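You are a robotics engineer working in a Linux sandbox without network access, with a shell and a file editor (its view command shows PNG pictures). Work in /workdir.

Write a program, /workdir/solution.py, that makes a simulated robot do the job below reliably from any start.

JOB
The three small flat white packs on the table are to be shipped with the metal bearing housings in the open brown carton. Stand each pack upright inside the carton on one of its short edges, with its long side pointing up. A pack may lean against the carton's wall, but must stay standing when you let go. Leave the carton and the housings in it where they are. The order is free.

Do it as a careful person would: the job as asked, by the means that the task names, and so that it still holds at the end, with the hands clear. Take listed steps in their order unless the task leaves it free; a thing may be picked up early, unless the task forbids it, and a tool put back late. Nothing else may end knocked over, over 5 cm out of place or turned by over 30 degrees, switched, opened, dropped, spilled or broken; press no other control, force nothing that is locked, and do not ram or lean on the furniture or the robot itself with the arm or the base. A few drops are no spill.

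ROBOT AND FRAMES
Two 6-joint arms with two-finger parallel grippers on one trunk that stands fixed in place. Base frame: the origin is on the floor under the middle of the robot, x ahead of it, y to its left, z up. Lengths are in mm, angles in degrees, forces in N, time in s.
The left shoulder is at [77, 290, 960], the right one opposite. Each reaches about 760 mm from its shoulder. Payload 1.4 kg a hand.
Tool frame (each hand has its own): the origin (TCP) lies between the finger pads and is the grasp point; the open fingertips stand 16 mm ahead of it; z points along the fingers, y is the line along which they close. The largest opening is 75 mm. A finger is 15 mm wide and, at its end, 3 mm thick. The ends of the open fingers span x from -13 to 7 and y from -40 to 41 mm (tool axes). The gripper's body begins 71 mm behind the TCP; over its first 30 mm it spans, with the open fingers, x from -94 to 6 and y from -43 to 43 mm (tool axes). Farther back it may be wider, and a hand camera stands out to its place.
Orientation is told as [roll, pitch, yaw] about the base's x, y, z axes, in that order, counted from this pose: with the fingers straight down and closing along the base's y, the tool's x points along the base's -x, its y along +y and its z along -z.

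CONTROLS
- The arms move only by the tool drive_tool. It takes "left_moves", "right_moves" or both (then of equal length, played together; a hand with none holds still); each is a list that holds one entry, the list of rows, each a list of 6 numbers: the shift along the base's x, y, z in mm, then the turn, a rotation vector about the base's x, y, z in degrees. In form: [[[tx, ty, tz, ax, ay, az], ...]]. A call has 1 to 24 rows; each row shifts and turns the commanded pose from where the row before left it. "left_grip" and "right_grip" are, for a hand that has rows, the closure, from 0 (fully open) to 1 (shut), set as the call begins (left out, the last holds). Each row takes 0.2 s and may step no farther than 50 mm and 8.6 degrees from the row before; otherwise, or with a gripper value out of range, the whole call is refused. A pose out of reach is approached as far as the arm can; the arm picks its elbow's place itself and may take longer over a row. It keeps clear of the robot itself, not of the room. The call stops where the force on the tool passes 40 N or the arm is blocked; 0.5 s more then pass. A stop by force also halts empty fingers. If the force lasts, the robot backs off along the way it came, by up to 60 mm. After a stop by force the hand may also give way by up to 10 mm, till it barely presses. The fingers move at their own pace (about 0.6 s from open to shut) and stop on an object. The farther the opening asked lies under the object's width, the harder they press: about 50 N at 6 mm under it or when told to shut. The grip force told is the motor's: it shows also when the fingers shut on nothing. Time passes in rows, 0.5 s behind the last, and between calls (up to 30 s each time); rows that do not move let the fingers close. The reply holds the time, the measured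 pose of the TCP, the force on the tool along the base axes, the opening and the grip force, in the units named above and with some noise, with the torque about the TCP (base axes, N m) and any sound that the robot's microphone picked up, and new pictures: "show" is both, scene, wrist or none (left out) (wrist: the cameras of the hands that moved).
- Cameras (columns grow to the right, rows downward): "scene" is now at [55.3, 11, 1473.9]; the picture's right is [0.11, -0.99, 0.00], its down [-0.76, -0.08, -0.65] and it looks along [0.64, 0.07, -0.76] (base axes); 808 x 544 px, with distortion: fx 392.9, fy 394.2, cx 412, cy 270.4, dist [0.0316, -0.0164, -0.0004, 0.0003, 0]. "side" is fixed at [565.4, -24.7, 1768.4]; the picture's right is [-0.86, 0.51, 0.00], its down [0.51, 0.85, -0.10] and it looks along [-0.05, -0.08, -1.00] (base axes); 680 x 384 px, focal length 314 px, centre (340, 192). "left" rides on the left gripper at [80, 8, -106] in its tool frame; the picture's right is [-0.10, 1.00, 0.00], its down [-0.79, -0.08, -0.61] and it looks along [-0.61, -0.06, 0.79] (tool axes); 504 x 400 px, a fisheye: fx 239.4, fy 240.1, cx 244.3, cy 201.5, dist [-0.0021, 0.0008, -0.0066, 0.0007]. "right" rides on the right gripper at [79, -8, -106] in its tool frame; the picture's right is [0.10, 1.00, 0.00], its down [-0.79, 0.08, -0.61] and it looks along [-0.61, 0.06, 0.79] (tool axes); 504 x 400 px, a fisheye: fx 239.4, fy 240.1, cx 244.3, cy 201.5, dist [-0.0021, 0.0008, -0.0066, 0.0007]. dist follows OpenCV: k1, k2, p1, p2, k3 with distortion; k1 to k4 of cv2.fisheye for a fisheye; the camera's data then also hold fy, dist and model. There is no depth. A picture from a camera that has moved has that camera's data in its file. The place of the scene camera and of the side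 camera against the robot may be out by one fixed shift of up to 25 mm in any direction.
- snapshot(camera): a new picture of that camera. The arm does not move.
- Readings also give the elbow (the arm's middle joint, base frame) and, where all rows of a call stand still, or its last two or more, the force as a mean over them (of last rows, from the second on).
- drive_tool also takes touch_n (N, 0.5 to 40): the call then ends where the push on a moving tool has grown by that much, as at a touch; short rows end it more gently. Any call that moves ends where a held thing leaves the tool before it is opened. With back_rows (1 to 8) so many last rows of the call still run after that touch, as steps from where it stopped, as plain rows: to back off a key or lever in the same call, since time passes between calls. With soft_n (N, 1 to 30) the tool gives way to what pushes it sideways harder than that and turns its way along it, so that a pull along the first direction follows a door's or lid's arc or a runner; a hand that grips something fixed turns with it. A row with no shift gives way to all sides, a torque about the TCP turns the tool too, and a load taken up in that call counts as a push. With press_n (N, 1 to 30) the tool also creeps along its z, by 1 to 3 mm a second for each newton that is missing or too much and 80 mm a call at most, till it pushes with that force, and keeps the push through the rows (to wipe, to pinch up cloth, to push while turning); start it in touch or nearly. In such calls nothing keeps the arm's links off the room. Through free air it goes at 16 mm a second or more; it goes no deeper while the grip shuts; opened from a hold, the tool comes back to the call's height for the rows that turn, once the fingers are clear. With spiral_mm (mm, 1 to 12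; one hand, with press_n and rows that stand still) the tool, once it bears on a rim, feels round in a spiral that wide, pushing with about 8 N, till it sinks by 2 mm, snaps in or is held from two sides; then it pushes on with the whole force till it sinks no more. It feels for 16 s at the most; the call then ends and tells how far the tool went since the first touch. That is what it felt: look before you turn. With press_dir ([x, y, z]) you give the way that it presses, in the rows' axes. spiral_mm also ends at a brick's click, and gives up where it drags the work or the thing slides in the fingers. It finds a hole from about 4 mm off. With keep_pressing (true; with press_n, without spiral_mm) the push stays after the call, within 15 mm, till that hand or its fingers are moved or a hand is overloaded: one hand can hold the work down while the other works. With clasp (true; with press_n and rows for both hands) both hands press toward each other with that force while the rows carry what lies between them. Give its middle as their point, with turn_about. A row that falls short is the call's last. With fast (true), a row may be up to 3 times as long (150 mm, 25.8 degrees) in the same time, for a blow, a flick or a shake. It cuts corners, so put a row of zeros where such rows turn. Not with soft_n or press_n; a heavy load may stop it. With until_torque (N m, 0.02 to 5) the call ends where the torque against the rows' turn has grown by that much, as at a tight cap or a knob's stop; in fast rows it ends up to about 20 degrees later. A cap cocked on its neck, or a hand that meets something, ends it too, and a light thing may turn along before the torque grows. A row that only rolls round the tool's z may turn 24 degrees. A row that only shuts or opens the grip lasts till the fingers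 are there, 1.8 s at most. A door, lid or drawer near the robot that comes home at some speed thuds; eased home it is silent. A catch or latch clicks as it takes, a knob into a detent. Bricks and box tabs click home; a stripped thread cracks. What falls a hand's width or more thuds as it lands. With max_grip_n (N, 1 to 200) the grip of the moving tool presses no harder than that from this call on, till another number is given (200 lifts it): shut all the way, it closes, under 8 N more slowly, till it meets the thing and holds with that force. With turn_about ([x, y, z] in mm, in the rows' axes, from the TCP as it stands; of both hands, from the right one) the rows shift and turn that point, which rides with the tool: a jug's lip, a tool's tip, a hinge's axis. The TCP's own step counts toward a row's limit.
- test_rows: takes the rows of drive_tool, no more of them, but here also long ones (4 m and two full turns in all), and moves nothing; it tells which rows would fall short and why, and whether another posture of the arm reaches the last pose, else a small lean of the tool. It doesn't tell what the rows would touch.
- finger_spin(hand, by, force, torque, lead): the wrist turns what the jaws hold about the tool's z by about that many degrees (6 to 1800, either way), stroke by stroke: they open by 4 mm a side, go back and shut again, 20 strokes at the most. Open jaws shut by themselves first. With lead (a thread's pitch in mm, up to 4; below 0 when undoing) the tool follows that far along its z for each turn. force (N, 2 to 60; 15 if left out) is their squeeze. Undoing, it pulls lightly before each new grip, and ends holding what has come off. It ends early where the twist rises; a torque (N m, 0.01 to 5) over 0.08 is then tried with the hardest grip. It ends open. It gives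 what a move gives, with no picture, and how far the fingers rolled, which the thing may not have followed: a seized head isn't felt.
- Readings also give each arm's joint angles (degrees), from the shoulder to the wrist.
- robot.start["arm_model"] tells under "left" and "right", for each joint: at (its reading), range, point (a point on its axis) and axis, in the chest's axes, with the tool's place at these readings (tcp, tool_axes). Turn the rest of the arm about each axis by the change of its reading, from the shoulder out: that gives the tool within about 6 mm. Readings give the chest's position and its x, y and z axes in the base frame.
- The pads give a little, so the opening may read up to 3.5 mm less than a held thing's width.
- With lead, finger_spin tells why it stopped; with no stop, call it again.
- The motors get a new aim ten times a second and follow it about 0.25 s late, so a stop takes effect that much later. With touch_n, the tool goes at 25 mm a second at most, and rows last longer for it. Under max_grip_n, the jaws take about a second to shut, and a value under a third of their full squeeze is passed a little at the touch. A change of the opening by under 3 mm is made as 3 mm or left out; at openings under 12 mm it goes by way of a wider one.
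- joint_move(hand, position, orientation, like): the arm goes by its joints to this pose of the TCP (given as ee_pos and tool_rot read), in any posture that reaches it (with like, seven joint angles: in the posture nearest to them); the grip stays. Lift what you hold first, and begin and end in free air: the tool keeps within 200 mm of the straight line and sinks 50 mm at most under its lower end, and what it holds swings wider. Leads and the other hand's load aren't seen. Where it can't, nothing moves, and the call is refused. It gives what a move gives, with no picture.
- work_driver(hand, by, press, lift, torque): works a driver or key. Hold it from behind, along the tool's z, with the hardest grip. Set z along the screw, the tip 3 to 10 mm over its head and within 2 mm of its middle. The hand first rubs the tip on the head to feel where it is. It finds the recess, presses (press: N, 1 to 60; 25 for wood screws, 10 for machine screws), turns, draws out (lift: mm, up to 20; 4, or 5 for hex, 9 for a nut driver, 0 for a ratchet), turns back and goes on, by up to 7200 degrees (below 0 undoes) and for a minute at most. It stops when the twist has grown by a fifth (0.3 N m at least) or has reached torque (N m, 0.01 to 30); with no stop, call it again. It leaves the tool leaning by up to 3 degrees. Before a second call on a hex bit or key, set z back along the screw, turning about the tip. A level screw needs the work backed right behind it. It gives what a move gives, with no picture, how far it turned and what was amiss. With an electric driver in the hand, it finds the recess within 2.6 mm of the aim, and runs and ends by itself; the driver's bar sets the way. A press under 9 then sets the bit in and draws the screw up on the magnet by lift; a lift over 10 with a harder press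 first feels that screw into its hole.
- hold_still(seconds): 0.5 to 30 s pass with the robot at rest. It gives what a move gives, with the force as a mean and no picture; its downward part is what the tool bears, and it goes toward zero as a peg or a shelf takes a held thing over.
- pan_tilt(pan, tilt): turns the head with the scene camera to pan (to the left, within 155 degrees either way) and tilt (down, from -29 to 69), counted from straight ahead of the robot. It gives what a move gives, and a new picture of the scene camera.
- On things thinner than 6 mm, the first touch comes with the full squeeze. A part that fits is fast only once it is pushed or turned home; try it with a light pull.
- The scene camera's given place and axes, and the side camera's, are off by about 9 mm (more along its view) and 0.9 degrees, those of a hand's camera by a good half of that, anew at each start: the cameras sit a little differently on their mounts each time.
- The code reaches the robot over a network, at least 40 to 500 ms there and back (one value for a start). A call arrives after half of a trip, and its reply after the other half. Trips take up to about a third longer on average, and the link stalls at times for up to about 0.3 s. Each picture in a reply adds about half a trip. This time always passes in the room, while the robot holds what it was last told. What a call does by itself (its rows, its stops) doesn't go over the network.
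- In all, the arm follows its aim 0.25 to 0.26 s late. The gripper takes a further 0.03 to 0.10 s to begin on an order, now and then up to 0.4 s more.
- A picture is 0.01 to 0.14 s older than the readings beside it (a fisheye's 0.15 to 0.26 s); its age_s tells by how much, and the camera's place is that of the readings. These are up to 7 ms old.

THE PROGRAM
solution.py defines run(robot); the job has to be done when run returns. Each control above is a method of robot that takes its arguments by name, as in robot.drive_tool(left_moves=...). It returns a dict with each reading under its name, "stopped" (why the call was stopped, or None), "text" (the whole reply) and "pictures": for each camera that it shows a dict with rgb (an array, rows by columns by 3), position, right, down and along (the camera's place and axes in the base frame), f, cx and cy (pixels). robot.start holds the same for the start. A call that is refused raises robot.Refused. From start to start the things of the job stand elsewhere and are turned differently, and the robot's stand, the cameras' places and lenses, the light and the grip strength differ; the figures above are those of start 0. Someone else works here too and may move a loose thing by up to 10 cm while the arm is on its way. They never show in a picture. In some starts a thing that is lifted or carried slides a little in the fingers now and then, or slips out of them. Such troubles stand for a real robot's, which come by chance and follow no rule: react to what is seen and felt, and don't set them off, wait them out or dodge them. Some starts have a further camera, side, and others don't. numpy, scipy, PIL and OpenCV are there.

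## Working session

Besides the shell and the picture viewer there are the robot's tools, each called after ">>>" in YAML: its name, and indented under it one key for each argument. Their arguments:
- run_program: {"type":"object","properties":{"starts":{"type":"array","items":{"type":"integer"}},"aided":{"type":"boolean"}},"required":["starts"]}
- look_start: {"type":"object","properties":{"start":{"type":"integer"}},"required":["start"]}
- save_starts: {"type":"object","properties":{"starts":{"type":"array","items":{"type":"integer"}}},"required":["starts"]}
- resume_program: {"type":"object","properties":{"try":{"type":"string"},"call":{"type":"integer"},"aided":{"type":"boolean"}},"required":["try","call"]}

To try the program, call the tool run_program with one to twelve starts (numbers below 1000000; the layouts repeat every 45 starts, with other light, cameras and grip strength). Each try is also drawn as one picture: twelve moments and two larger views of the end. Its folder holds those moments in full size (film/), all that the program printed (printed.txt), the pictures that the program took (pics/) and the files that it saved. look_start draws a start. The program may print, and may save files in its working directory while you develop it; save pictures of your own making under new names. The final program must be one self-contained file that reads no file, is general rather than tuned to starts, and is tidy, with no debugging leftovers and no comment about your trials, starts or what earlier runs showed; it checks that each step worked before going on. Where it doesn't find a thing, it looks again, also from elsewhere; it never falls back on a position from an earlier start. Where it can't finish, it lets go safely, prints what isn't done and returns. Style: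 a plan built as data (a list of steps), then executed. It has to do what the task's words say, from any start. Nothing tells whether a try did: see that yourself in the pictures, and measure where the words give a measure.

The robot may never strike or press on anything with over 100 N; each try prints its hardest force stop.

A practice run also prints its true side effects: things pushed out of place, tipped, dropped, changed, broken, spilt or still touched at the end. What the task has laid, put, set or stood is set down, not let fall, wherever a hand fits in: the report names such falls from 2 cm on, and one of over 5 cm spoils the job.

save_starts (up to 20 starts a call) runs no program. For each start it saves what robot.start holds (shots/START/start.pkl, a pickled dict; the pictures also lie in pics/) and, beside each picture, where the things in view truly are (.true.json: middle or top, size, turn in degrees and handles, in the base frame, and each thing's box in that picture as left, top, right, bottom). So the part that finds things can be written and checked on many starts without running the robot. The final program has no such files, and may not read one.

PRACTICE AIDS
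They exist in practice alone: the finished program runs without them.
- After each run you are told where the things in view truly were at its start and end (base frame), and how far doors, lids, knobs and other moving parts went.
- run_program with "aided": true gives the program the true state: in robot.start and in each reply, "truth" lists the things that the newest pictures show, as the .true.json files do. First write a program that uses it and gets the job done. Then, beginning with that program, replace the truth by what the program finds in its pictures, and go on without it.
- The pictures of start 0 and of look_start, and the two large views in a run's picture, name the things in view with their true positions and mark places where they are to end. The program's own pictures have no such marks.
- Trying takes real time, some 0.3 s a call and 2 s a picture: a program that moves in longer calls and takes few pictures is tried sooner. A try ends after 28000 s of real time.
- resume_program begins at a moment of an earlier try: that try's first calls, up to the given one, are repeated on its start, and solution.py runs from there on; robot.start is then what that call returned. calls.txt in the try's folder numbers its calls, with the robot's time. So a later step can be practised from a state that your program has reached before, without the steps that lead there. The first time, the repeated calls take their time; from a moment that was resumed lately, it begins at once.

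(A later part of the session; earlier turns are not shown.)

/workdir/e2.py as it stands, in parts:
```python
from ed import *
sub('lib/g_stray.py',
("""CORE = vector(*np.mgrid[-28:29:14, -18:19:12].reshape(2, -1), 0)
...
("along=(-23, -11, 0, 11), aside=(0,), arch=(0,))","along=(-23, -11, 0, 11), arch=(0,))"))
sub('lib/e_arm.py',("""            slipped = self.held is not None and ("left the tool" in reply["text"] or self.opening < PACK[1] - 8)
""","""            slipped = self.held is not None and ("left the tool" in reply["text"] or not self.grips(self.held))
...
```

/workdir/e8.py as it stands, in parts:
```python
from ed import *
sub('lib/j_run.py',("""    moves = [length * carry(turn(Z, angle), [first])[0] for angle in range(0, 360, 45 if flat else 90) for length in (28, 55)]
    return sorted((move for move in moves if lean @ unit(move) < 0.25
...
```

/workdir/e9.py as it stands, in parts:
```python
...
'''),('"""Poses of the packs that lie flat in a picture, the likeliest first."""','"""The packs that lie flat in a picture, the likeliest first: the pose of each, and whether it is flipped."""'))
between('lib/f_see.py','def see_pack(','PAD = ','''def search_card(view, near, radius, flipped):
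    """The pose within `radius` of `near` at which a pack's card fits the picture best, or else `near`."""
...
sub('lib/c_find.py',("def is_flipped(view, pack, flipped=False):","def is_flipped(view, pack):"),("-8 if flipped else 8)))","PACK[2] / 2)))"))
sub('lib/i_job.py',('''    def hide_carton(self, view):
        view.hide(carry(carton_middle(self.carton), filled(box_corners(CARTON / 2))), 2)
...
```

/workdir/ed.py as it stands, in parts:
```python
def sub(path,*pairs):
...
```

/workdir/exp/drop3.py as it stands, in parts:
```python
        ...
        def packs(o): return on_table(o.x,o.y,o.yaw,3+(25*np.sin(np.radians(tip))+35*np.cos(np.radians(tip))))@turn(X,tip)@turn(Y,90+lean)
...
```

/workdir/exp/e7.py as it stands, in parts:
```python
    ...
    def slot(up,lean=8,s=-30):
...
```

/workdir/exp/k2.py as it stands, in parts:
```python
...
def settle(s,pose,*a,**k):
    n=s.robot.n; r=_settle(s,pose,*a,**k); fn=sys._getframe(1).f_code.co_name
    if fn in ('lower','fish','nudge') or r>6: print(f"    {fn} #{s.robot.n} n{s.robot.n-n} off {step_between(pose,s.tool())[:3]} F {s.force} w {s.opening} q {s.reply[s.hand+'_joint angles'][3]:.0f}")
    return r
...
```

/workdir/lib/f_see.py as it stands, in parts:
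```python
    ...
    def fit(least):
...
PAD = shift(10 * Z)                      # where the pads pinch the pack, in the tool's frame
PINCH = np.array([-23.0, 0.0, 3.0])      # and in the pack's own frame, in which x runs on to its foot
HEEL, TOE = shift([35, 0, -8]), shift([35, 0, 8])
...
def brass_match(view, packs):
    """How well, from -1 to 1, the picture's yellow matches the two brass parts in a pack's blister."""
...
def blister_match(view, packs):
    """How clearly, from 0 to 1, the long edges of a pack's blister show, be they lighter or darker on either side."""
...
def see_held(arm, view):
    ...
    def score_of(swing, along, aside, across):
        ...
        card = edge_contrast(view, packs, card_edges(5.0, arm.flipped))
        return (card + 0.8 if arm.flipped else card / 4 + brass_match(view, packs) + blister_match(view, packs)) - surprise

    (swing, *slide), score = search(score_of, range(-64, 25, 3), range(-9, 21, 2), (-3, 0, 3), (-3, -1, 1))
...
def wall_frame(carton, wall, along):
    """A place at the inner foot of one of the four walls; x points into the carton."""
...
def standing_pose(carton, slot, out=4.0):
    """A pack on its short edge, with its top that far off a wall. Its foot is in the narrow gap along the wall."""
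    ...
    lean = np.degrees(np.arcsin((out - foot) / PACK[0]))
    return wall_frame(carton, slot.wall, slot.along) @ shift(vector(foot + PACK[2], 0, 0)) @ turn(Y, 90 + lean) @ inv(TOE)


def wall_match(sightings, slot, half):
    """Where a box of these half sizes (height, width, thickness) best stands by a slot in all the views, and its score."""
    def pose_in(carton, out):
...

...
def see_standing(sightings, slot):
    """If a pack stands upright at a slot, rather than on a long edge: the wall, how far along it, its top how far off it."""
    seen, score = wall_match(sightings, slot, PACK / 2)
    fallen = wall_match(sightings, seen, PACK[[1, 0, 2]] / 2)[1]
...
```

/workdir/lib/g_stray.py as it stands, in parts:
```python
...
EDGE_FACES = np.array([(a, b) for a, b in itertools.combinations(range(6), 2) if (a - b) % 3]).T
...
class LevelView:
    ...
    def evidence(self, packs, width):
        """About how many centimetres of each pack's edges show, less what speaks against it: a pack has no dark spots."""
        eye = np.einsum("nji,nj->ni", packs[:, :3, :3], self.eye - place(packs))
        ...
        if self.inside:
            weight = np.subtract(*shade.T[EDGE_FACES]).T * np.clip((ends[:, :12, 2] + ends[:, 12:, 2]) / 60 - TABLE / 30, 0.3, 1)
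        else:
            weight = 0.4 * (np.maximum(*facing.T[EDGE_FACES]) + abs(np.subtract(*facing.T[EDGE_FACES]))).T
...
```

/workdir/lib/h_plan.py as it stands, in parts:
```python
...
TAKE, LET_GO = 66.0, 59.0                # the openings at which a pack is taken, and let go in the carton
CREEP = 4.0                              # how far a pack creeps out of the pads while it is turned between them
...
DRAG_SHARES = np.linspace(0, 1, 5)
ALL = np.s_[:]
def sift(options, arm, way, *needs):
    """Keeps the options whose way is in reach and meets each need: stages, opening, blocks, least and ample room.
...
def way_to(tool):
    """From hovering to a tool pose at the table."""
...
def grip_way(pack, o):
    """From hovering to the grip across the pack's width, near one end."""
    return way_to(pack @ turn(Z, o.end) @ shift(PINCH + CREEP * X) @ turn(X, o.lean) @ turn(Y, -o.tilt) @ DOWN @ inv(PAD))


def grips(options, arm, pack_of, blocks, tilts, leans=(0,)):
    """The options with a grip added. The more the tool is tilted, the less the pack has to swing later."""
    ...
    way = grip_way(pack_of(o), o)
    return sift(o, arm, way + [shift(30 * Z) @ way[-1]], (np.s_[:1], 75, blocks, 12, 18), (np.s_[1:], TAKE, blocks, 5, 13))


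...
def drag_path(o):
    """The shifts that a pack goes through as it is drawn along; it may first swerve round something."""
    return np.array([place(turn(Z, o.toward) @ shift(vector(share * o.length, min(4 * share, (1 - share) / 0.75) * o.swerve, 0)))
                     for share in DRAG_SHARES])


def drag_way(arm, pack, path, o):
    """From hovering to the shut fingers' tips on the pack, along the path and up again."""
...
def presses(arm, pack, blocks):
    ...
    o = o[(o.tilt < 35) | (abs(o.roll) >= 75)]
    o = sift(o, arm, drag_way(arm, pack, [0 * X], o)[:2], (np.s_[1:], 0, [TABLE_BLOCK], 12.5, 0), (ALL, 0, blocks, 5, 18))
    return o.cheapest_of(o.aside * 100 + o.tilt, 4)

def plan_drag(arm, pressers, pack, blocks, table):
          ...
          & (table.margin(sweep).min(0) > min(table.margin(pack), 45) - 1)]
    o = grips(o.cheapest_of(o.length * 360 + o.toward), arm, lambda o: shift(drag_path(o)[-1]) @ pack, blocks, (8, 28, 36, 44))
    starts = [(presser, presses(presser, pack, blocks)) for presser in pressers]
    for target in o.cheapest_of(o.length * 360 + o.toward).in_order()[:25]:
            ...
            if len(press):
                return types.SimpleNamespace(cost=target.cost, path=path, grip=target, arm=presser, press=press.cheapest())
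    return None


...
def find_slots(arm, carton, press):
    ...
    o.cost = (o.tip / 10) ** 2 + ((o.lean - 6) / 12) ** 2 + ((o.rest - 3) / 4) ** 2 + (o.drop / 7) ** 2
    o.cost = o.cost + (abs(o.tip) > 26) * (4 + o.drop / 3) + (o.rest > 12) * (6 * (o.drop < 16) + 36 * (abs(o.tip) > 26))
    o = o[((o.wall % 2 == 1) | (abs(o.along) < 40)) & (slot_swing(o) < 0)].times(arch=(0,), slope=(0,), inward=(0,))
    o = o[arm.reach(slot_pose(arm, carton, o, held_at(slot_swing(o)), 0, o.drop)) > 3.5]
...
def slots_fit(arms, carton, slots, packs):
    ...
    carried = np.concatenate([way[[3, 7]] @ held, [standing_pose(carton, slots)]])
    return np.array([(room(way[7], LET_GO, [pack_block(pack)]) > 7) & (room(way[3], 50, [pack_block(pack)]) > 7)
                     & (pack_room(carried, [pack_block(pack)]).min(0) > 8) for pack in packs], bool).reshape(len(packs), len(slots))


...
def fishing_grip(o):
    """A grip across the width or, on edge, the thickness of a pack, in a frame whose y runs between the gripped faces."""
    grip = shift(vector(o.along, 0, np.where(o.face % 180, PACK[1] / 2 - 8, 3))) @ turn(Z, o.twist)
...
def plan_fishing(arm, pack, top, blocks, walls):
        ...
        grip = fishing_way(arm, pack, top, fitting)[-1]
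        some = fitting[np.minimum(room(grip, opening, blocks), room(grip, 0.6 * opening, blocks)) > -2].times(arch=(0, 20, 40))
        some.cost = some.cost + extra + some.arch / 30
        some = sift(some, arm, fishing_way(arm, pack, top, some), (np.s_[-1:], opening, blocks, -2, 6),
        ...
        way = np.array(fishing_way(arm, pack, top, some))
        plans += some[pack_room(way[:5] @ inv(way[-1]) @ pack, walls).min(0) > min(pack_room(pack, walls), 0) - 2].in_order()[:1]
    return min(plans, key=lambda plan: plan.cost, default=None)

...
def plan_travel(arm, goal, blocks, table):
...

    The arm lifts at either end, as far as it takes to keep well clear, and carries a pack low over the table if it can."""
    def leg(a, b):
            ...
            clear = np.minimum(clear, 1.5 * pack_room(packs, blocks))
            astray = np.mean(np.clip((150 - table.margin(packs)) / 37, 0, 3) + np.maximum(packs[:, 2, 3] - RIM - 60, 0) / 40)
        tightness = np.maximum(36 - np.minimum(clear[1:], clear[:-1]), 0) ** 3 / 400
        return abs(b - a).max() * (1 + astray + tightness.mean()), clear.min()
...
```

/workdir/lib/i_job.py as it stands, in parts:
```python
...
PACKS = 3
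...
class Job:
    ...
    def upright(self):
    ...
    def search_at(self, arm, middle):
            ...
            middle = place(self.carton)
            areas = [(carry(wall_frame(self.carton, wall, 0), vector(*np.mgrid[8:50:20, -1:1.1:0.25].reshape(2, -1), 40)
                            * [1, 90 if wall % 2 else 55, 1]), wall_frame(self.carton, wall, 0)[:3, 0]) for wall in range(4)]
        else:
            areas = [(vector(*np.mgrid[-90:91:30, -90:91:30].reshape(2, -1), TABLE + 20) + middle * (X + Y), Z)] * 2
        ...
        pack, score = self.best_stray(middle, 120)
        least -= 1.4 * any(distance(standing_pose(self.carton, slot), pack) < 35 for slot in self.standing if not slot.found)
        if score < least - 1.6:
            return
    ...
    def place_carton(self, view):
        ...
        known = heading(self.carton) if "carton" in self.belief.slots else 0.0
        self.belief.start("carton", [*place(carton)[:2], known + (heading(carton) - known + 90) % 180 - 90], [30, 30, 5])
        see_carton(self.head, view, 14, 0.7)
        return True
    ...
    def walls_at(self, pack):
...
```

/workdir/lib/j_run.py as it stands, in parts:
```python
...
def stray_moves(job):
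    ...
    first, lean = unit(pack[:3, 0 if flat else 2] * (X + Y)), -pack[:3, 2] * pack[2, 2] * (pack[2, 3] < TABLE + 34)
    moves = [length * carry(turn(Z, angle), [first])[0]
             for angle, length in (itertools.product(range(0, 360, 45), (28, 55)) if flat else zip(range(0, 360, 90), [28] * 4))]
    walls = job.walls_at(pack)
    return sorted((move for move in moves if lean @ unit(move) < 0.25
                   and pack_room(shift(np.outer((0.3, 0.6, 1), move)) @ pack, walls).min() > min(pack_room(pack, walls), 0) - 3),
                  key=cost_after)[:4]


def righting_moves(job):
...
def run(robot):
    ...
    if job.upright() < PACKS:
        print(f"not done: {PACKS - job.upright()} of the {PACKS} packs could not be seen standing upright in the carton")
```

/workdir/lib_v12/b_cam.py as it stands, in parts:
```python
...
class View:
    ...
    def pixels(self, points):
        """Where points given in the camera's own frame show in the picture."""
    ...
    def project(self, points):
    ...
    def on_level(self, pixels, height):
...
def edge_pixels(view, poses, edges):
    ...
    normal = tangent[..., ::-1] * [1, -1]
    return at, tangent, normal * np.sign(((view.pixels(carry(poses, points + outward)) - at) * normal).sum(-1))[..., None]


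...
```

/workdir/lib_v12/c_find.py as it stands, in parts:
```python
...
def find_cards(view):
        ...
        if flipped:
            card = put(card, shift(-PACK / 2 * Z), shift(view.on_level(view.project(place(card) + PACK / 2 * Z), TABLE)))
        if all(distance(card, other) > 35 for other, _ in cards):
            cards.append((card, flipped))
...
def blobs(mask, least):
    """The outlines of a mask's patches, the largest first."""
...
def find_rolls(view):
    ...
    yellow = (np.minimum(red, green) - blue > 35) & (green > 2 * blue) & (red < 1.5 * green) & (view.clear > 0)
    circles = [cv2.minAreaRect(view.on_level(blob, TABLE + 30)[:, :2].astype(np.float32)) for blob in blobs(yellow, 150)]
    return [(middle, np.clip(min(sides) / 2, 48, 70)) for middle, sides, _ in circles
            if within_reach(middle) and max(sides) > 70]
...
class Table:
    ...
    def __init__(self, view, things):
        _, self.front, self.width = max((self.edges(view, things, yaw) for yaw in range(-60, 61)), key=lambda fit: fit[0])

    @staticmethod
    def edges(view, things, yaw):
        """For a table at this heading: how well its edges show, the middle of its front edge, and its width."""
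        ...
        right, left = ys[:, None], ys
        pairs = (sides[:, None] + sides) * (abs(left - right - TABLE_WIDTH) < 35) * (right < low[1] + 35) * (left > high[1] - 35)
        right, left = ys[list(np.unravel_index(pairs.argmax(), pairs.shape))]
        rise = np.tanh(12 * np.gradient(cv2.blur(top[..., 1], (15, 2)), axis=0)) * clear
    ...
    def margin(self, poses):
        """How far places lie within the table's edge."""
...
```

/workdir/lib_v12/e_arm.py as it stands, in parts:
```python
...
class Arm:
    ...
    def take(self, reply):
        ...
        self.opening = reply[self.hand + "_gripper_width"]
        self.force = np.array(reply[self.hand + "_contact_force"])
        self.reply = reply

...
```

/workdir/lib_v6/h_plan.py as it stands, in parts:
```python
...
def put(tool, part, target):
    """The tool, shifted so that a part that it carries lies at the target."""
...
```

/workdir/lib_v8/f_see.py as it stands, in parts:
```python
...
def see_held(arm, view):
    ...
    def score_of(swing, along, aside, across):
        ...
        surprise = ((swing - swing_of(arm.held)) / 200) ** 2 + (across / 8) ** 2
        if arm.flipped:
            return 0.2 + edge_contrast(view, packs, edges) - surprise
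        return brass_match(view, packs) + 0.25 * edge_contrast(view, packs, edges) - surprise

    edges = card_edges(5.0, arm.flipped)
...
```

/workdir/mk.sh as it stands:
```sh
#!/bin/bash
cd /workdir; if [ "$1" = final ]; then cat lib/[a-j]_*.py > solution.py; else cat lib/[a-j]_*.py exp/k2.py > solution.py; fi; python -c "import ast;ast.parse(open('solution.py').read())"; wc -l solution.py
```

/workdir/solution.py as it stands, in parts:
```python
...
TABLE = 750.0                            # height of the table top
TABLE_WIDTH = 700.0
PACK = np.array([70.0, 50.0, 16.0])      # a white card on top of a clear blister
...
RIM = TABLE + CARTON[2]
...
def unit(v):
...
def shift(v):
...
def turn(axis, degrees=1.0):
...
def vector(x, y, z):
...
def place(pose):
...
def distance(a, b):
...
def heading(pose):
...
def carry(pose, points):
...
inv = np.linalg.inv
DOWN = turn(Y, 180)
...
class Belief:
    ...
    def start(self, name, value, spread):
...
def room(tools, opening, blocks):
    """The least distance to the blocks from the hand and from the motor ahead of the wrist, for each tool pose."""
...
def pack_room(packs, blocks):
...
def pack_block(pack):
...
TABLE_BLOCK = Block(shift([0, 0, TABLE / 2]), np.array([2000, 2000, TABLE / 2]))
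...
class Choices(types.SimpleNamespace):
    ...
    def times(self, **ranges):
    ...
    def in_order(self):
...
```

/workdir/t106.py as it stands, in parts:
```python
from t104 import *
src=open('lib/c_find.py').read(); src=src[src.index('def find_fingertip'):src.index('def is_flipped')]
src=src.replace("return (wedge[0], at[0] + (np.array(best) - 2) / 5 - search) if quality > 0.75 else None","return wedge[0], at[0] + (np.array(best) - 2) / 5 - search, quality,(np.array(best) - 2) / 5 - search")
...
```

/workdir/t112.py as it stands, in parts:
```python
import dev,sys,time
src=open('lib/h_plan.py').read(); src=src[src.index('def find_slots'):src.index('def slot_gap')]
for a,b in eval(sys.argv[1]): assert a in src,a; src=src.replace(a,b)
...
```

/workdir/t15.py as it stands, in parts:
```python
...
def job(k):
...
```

```bash
cd /workdir && cp -r lib lib_v13 && python3 - <<'E'
from ed import *
sub('lib/e_arm.py',('        self.force = np.array(reply[self.hand + "_contact_force"])\n',''))
sub('exp/k2.py',("{s.force}","{s.reply[s.hand+'_contact_force']}"))
sub('lib/b_cam.py',("""    return at, tangent, normal * np.sign(((view.pixels(carry(poses, points + outward)) - at) * normal).sum(-1))[..., None]
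""","""    outside = view.pixels(carry(poses, points + outward)) - at
    return at, tangent, normal * np.sign((outside * normal).sum(-1))[..., None]
"""))
sub('lib/c_find.py',
("""            card = put(card, shift(-PACK / 2 * Z), shift(view.on_level(view.project(place(card) + PACK / 2 * Z), TABLE)))
""","""            seen_at = view.on_level(view.project(place(card) + PACK / 2 * Z), TABLE)
            card = put(card, shift(-PACK / 2 * Z), shift(seen_at))
"""),
("""    circles = [cv2.minAreaRect(view.on_level(blob, TABLE + 30)[:, :2].astype(np.float32)) for blob in blobs(yellow, 150)]
""","""    circles = [cv2.minAreaRect(np.float32(view.on_level(blob, TABLE + 30)[:, :2])) for blob in blobs(yellow, 150)]
"""),
("""        _, self.front, self.width = max((self.edges(view, things, yaw) for yaw in range(-60, 61)), key=lambda fit: fit[0])
""","""        fits = [self.edges(view, things, yaw) for yaw in range(-60, 61)]
        _, self.front, self.width = max(fits, key=lambda fit: fit[0])
"""),
("""        pairs = (sides[:, None] + sides) * (abs(left - right - TABLE_WIDTH) < 35) * (right < low[1] + 35) * (left > high[1] - 35)
""","""        possible = (abs(left - right - TABLE_WIDTH) < 35) & (right < low[1] + 35) & (left > high[1] - 35)
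        pairs = (sides[:, None] + sides) * possible
"""))
sub('lib/f_see.py',
("""        return (card + 0.8 if arm.flipped else card / 4 + brass_match(view, packs) + blister_match(view, packs)) - surprise
""","""        if arm.flipped:
            return card + 0.8 - surprise
        return card / 4 + brass_match(view, packs) + blister_match(view, packs) - surprise
"""),
("""    return wall_frame(carton, slot.wall, slot.along) @ shift(vector(foot + PACK[2], 0, 0)) @ turn(Y, 90 + lean) @ inv(TOE)
""","""    toe = wall_frame(carton, slot.wall, slot.along) @ shift(vector(foot + PACK[2], 0, 0))
    return toe @ turn(Y, 90 + lean) @ inv(TOE)
"""),
("Where a box of these half sizes (height, width, thickness) best stands by a slot in all the views, and its score.",
 "Where a box of these half sizes (height, width, thickness) best stands by a slot in the views, and its score."),
('''"""If a pack stands upright at a slot, rather than on a long edge: the wall, how far along it, its top how far off it."""''',
 '''"""If a pack stands upright at a slot, rather than on a long edge:
    the wall, how far along it, and its top how far off it."""'''))
sub('lib/g_stray.py',
("About how many centimetres of each pack's edges show, less what speaks against it: a pack has no dark spots.",
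 "About how many centimetres of each pack's edges show, less any dark spots, which speak against it."),
("""            weight = np.subtract(*shade.T[EDGE_FACES]).T * np.clip((ends[:, :12, 2] + ends[:, 12:, 2]) / 60 - TABLE / 30, 0.3, 1)
""","""            height = (ends[:, :12, 2] + ends[:, 12:, 2]) / 2 - TABLE
            weight = np.subtract(*shade.T[EDGE_FACES]).T * np.clip(height / 30, 0.3, 1)
"""))
sub('lib/h_plan.py',
("""    return way_to(pack @ turn(Z, o.end) @ shift(PINCH + CREEP * X) @ turn(X, o.lean) @ turn(Y, -o.tilt) @ DOWN @ inv(PAD))
""","""    pinch = pack @ turn(Z, o.end) @ shift(PINCH + CREEP * X)
    return way_to(pinch @ turn(X, o.lean) @ turn(Y, -o.tilt) @ DOWN @ inv(PAD))
"""),
("""    return sift(o, arm, way + [shift(30 * Z) @ way[-1]], (np.s_[:1], 75, blocks, 12, 18), (np.s_[1:], TAKE, blocks, 5, 13))
""","""    way.append(shift(30 * Z) @ way[-1])
    return sift(o, arm, way, (np.s_[:1], 75, blocks, 12, 18), (np.s_[1:], TAKE, blocks, 5, 13))
"""),
("""    return np.array([place(turn(Z, o.toward) @ shift(vector(share * o.length, min(4 * share, (1 - share) / 0.75) * o.swerve, 0)))
                     for share in DRAG_SHARES])
""","""    moves = [vector(share * o.length, min(4 * share, (1 - share) / 0.75) * o.swerve, 0) for share in DRAG_SHARES]
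    return np.array([place(turn(Z, o.toward) @ shift(move)) for move in moves])
"""),
("""    o = sift(o, arm, drag_way(arm, pack, [0 * X], o)[:2], (np.s_[1:], 0, [TABLE_BLOCK], 12.5, 0), (ALL, 0, blocks, 5, 18))
""","""    way = drag_way(arm, pack, [0 * X], o)[:2]
    o = sift(o, arm, way, (np.s_[1:], 0, [TABLE_BLOCK], 12.5, 0), (ALL, 0, blocks, 5, 18))
"""),
("""    o = grips(o.cheapest_of(o.length * 360 + o.toward), arm, lambda o: shift(drag_path(o)[-1]) @ pack, blocks, (8, 28, 36, 44))
""","""    o = o.cheapest_of(o.length * 360 + o.toward)
    o = grips(o, arm, lambda o: shift(drag_path(o)[-1]) @ pack, blocks, (8, 28, 36, 44))
"""),
("""                return types.SimpleNamespace(cost=target.cost, path=path, grip=target, arm=presser, press=press.cheapest())
""","""                return types.SimpleNamespace(cost=target.cost, path=path, grip=target, arm=presser,
                                             press=press.cheapest())
"""),
("""    return np.array([(room(way[7], LET_GO, [pack_block(pack)]) > 7) & (room(way[3], 50, [pack_block(pack)]) > 7)
                     & (pack_room(carried, [pack_block(pack)]).min(0) > 8) for pack in packs], bool).reshape(len(packs), len(slots))
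""","""    fits = [(room(way[7], LET_GO, [block]) > 7) & (room(way[3], 50, [block]) > 7)
            & (pack_room(carried, [block]).min(0) > 8) for block in map(pack_block, packs)]
    return np.array(fits, bool).reshape(len(packs), len(slots))
"""),
("A grip across the width or, on edge, the thickness of a pack, in a frame whose y runs between the gripped faces.",
 "A grip across a pack's width or, on edge, its thickness, in a frame whose y runs between the gripped faces."),
("""        some = fitting[np.minimum(room(grip, opening, blocks), room(grip, 0.6 * opening, blocks)) > -2].times(arch=(0, 20, 40))
""","""        clear = np.minimum(room(grip, opening, blocks), room(grip, 0.6 * opening, blocks))
        some = fitting[clear > -2].times(arch=(0, 20, 40))
"""),
("""        plans += some[pack_room(way[:5] @ inv(way[-1]) @ pack, walls).min(0) > min(pack_room(pack, walls), 0) - 2].in_order()[:1]
""","""        clear = pack_room(way[:5] @ inv(way[-1]) @ pack, walls).min(0)
        plans += some[clear > min(pack_room(pack, walls), 0) - 2].in_order()[:1]
"""),
("The arm lifts at either end, as far as it takes to keep well clear, and carries a pack low over the table if it can.",
 "The arm lifts at either end as far as it takes to keep well clear, and carries a pack low over the table."),
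("""            astray = np.mean(np.clip((150 - table.margin(packs)) / 37, 0, 3) + np.maximum(packs[:, 2, 3] - RIM - 60, 0) / 40)
""","""            near_edge = np.clip((150 - table.margin(packs)) / 37, 0, 3)
            astray = np.mean(near_edge + np.maximum(packs[:, 2, 3] - RIM - 60, 0) / 40)
"""),
("""    o.cost = o.cost + (abs(o.tip) > 26) * (4 + o.drop / 3) + (o.rest > 12) * (6 * (o.drop < 16) + 36 * (abs(o.tip) > 26))
""","""    on_corner, past_balance = abs(o.tip) > 26, o.rest > 12
    o.cost = o.cost + on_corner * (4 + o.drop / 3) + past_balance * (6 * (o.drop < 16) + 36 * on_corner)
"""))
sub('lib/i_job.py',
("""            areas = [(carry(wall_frame(self.carton, wall, 0), vector(*np.mgrid[8:50:20, -1:1.1:0.25].reshape(2, -1), 40)
                            * [1, 90 if wall % 2 else 55, 1]), wall_frame(self.carton, wall, 0)[:3, 0]) for wall in range(4)]
""","""            strip = vector(*np.mgrid[8:50:20, -1:1.1:0.25].reshape(2, -1), 40)
            areas = [(carry(frame, strip * [1, half, 1]), frame[:3, 0])
                     for frame, half in zip(wall_frame(self.carton, np.arange(4), 0), (55, 90, 55, 90))]
"""),
("""        least -= 1.4 * any(distance(standing_pose(self.carton, slot), pack) < 35 for slot in self.standing if not slot.found)
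""","""        if any(distance(standing_pose(self.carton, slot), pack) < 35 for slot in self.standing if not slot.found):
            least -= 1.4
"""),
("""        self.belief.start("carton", [*place(carton)[:2], known + (heading(carton) - known + 90) % 180 - 90], [30, 30, 5])
""","""        yaw = known + (heading(carton) - known + 90) % 180 - 90
        self.belief.start("carton", [*place(carton)[:2], yaw], [30, 30, 5])
"""))
sub('lib/j_run.py',
("""    moves = [length * carry(turn(Z, angle), [first])[0]
             for angle, length in (itertools.product(range(0, 360, 45), (28, 55)) if flat else zip(range(0, 360, 90), [28] * 4))]
    walls = job.walls_at(pack)
    return sorted((move for move in moves if lean @ unit(move) < 0.25
                   and pack_room(shift(np.outer((0.3, 0.6, 1), move)) @ pack, walls).min() > min(pack_room(pack, walls), 0) - 3),
                  key=cost_after)[:4]
""","""    moves = [length * carry(turn(Z, angle), [first])[0]
             for angle in range(0, 360, 45 if flat else 90) for length in ((28, 55) if flat else (28,))]
    walls = job.walls_at(pack)
    least = min(pack_room(pack, walls), 0) - 3
    moves = [move for move in moves
             if lean @ unit(move) < 0.25 and pack_room(shift(np.outer((0.3, 0.6, 1), move)) @ pack, walls).min() > least]
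    return sorted(moves, key=cost_after)[:4]
""".replace("""             if lean @ unit(move) < 0.25 and pack_room(shift(np.outer((0.3, 0.6, 1), move)) @ pack, walls).min() > least]""","""             and pack_room(shift(np.outer((0.3, 0.6, 1), move)) @ pack, walls).min() > least]""").replace("moves = [move for move in moves\n","moves = [move for move in moves if lean @ unit(move) < 0.25\n")),
("""f"not done: {PACKS - job.upright()} of the {PACKS} packs could not be seen standing upright in the carton")""",
 """f"not done: {PACKS - job.upright()} of the {PACKS} packs not seen standing upright in the carton")"""))
E
awk 'length>120{print FILENAME":"FNR":"$0}' lib/*.py; ./mk.sh; head -c 900 solution.py; (OMP_NUM_THREADS=1 python3 t15.py 0 7 > /tmp/o1 2>&1 & OMP_NUM_THREADS=1 python3 t114.py 056_start232 > /tmp/o2 2>&1; wait); cat /tmp/o1 /tmp/o2
```

```text
2461 solution.py
import collections
import contextlib
import copy
import functools
import itertools
import math
import types

import cv2
import numpy as np
from scipy.spatial.transform import Rotation

# ----------------------------------------------------------------------------- the things (mm)

TABLE = 750.0                            # height of the table top
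TABLE_WIDTH = 700.0
PACK = np.array([70.0, 50.0, 16.0])      # a white card on top of a clear blister
CARTON = np.array([224.0, 144.0, 112.0])
RIM = TABLE + CARTON[2]
FLOOR = TABLE + 3.0                      # the carton's floor
WALL = 3.0
HOUSINGS, HOUSING = 6, np.array([50.0, 40.0, 20.0])
PRESS_BACK, PRESS_UP = 475.0, 130.0      # the press overhangs the table so far from its front edge, and so high
CABLE_OUT, CABLE_UP = 90.0, 230.0        # a cable stands out so far from the press, from this height on
BOSS = (13.0, 30.0)                      0 18s  Gr44 ..P7 .L17r11d9t24 | Dl180 .Gr44 ..P7 .L24r7d9t-30 | Dl260 ..Gr44 P7 .L29r16d26 | 5s
7 21s  Gl44 .P3 .L14r11d16 | Dl40 Gl44 ..P4 .L6t-24 | Dr120 .Gl44 ..P4 .L6t24 | 3s
056_start232 19 true [-90.  20.  39.] 104 |  6.7 err  2.0 tilt  75 up  16 - |  6.7 err  1.9 tilt  76 up  15 - |
056_start232 23 true [-90.  20.  39.] 104 |  4.6 err  1.0 tilt  76 up  14 - |  4.7 err  1.9 tilt  76 up  14 - |
056_start232 26 true [-90.  20.  39.] 104 |  5.4 err  1.7 tilt  76 up  14 - |  5.4 err  2.3 tilt  76 up  14 - |
056_start232 31 true [-100.   20.   38.] 90 |  2.9 err  2.5 tilt  87 up   3 S |  2.9 err  2.4 tilt  87 up   3 S |
```

```bash
cd /workdir && cat mk.sh && ./mk.sh && wc -l solution.py && head -30 lib/a_geom.py && ls runs | tail -5
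```

```text
#!/bin/bash
cd /workdir; if [ "$1" = final ]; then cat lib/[a-j]_*.py > solution.py; else cat lib/[a-j]_*.py exp/k2.py > solution.py; fi; python -c "import ast;ast.parse(open('solution.py').read())"; wc -l solution.py
2461 solution.py
2461 solution.py
import collections
import contextlib
import copy
import functools
import itertools
import math
import types

import cv2
import numpy as np
from scipy.spatial.transform import Rotation

# ----------------------------------------------------------------------------- the things (mm)

TABLE = 750.0                            # height of the table top
TABLE_WIDTH = 700.0
PACK = np.array([70.0, 50.0, 16.0])      # a white card on top of a clear blister
CARTON = np.array([224.0, 144.0, 112.0])
RIM = TABLE + CARTON[2]
FLOOR = TABLE + 3.0                      # the carton's floor
WALL = 3.0
HOUSINGS, HOUSING = 6, np.array([50.0, 40.0, 20.0])
PRESS_BACK, PRESS_UP = 475.0, 130.0      # the press overhangs the table so far from its front edge, and so high
CABLE_OUT, CABLE_UP = 90.0, 230.0        # a cable stands out so far from the press, from this height on
BOSS = (13.0, 30.0)                      # radius of the bearing on a housing, and its height over the table
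PLATE = 23.0                             # height of a housing's flat top over the table

# ----------------------------------------------------------------------------- poses (4 x 4)

X, Y, Z = np.eye(3)
058_start1050
058_start1051
058_start1052
058_start1080
058_start1086
```

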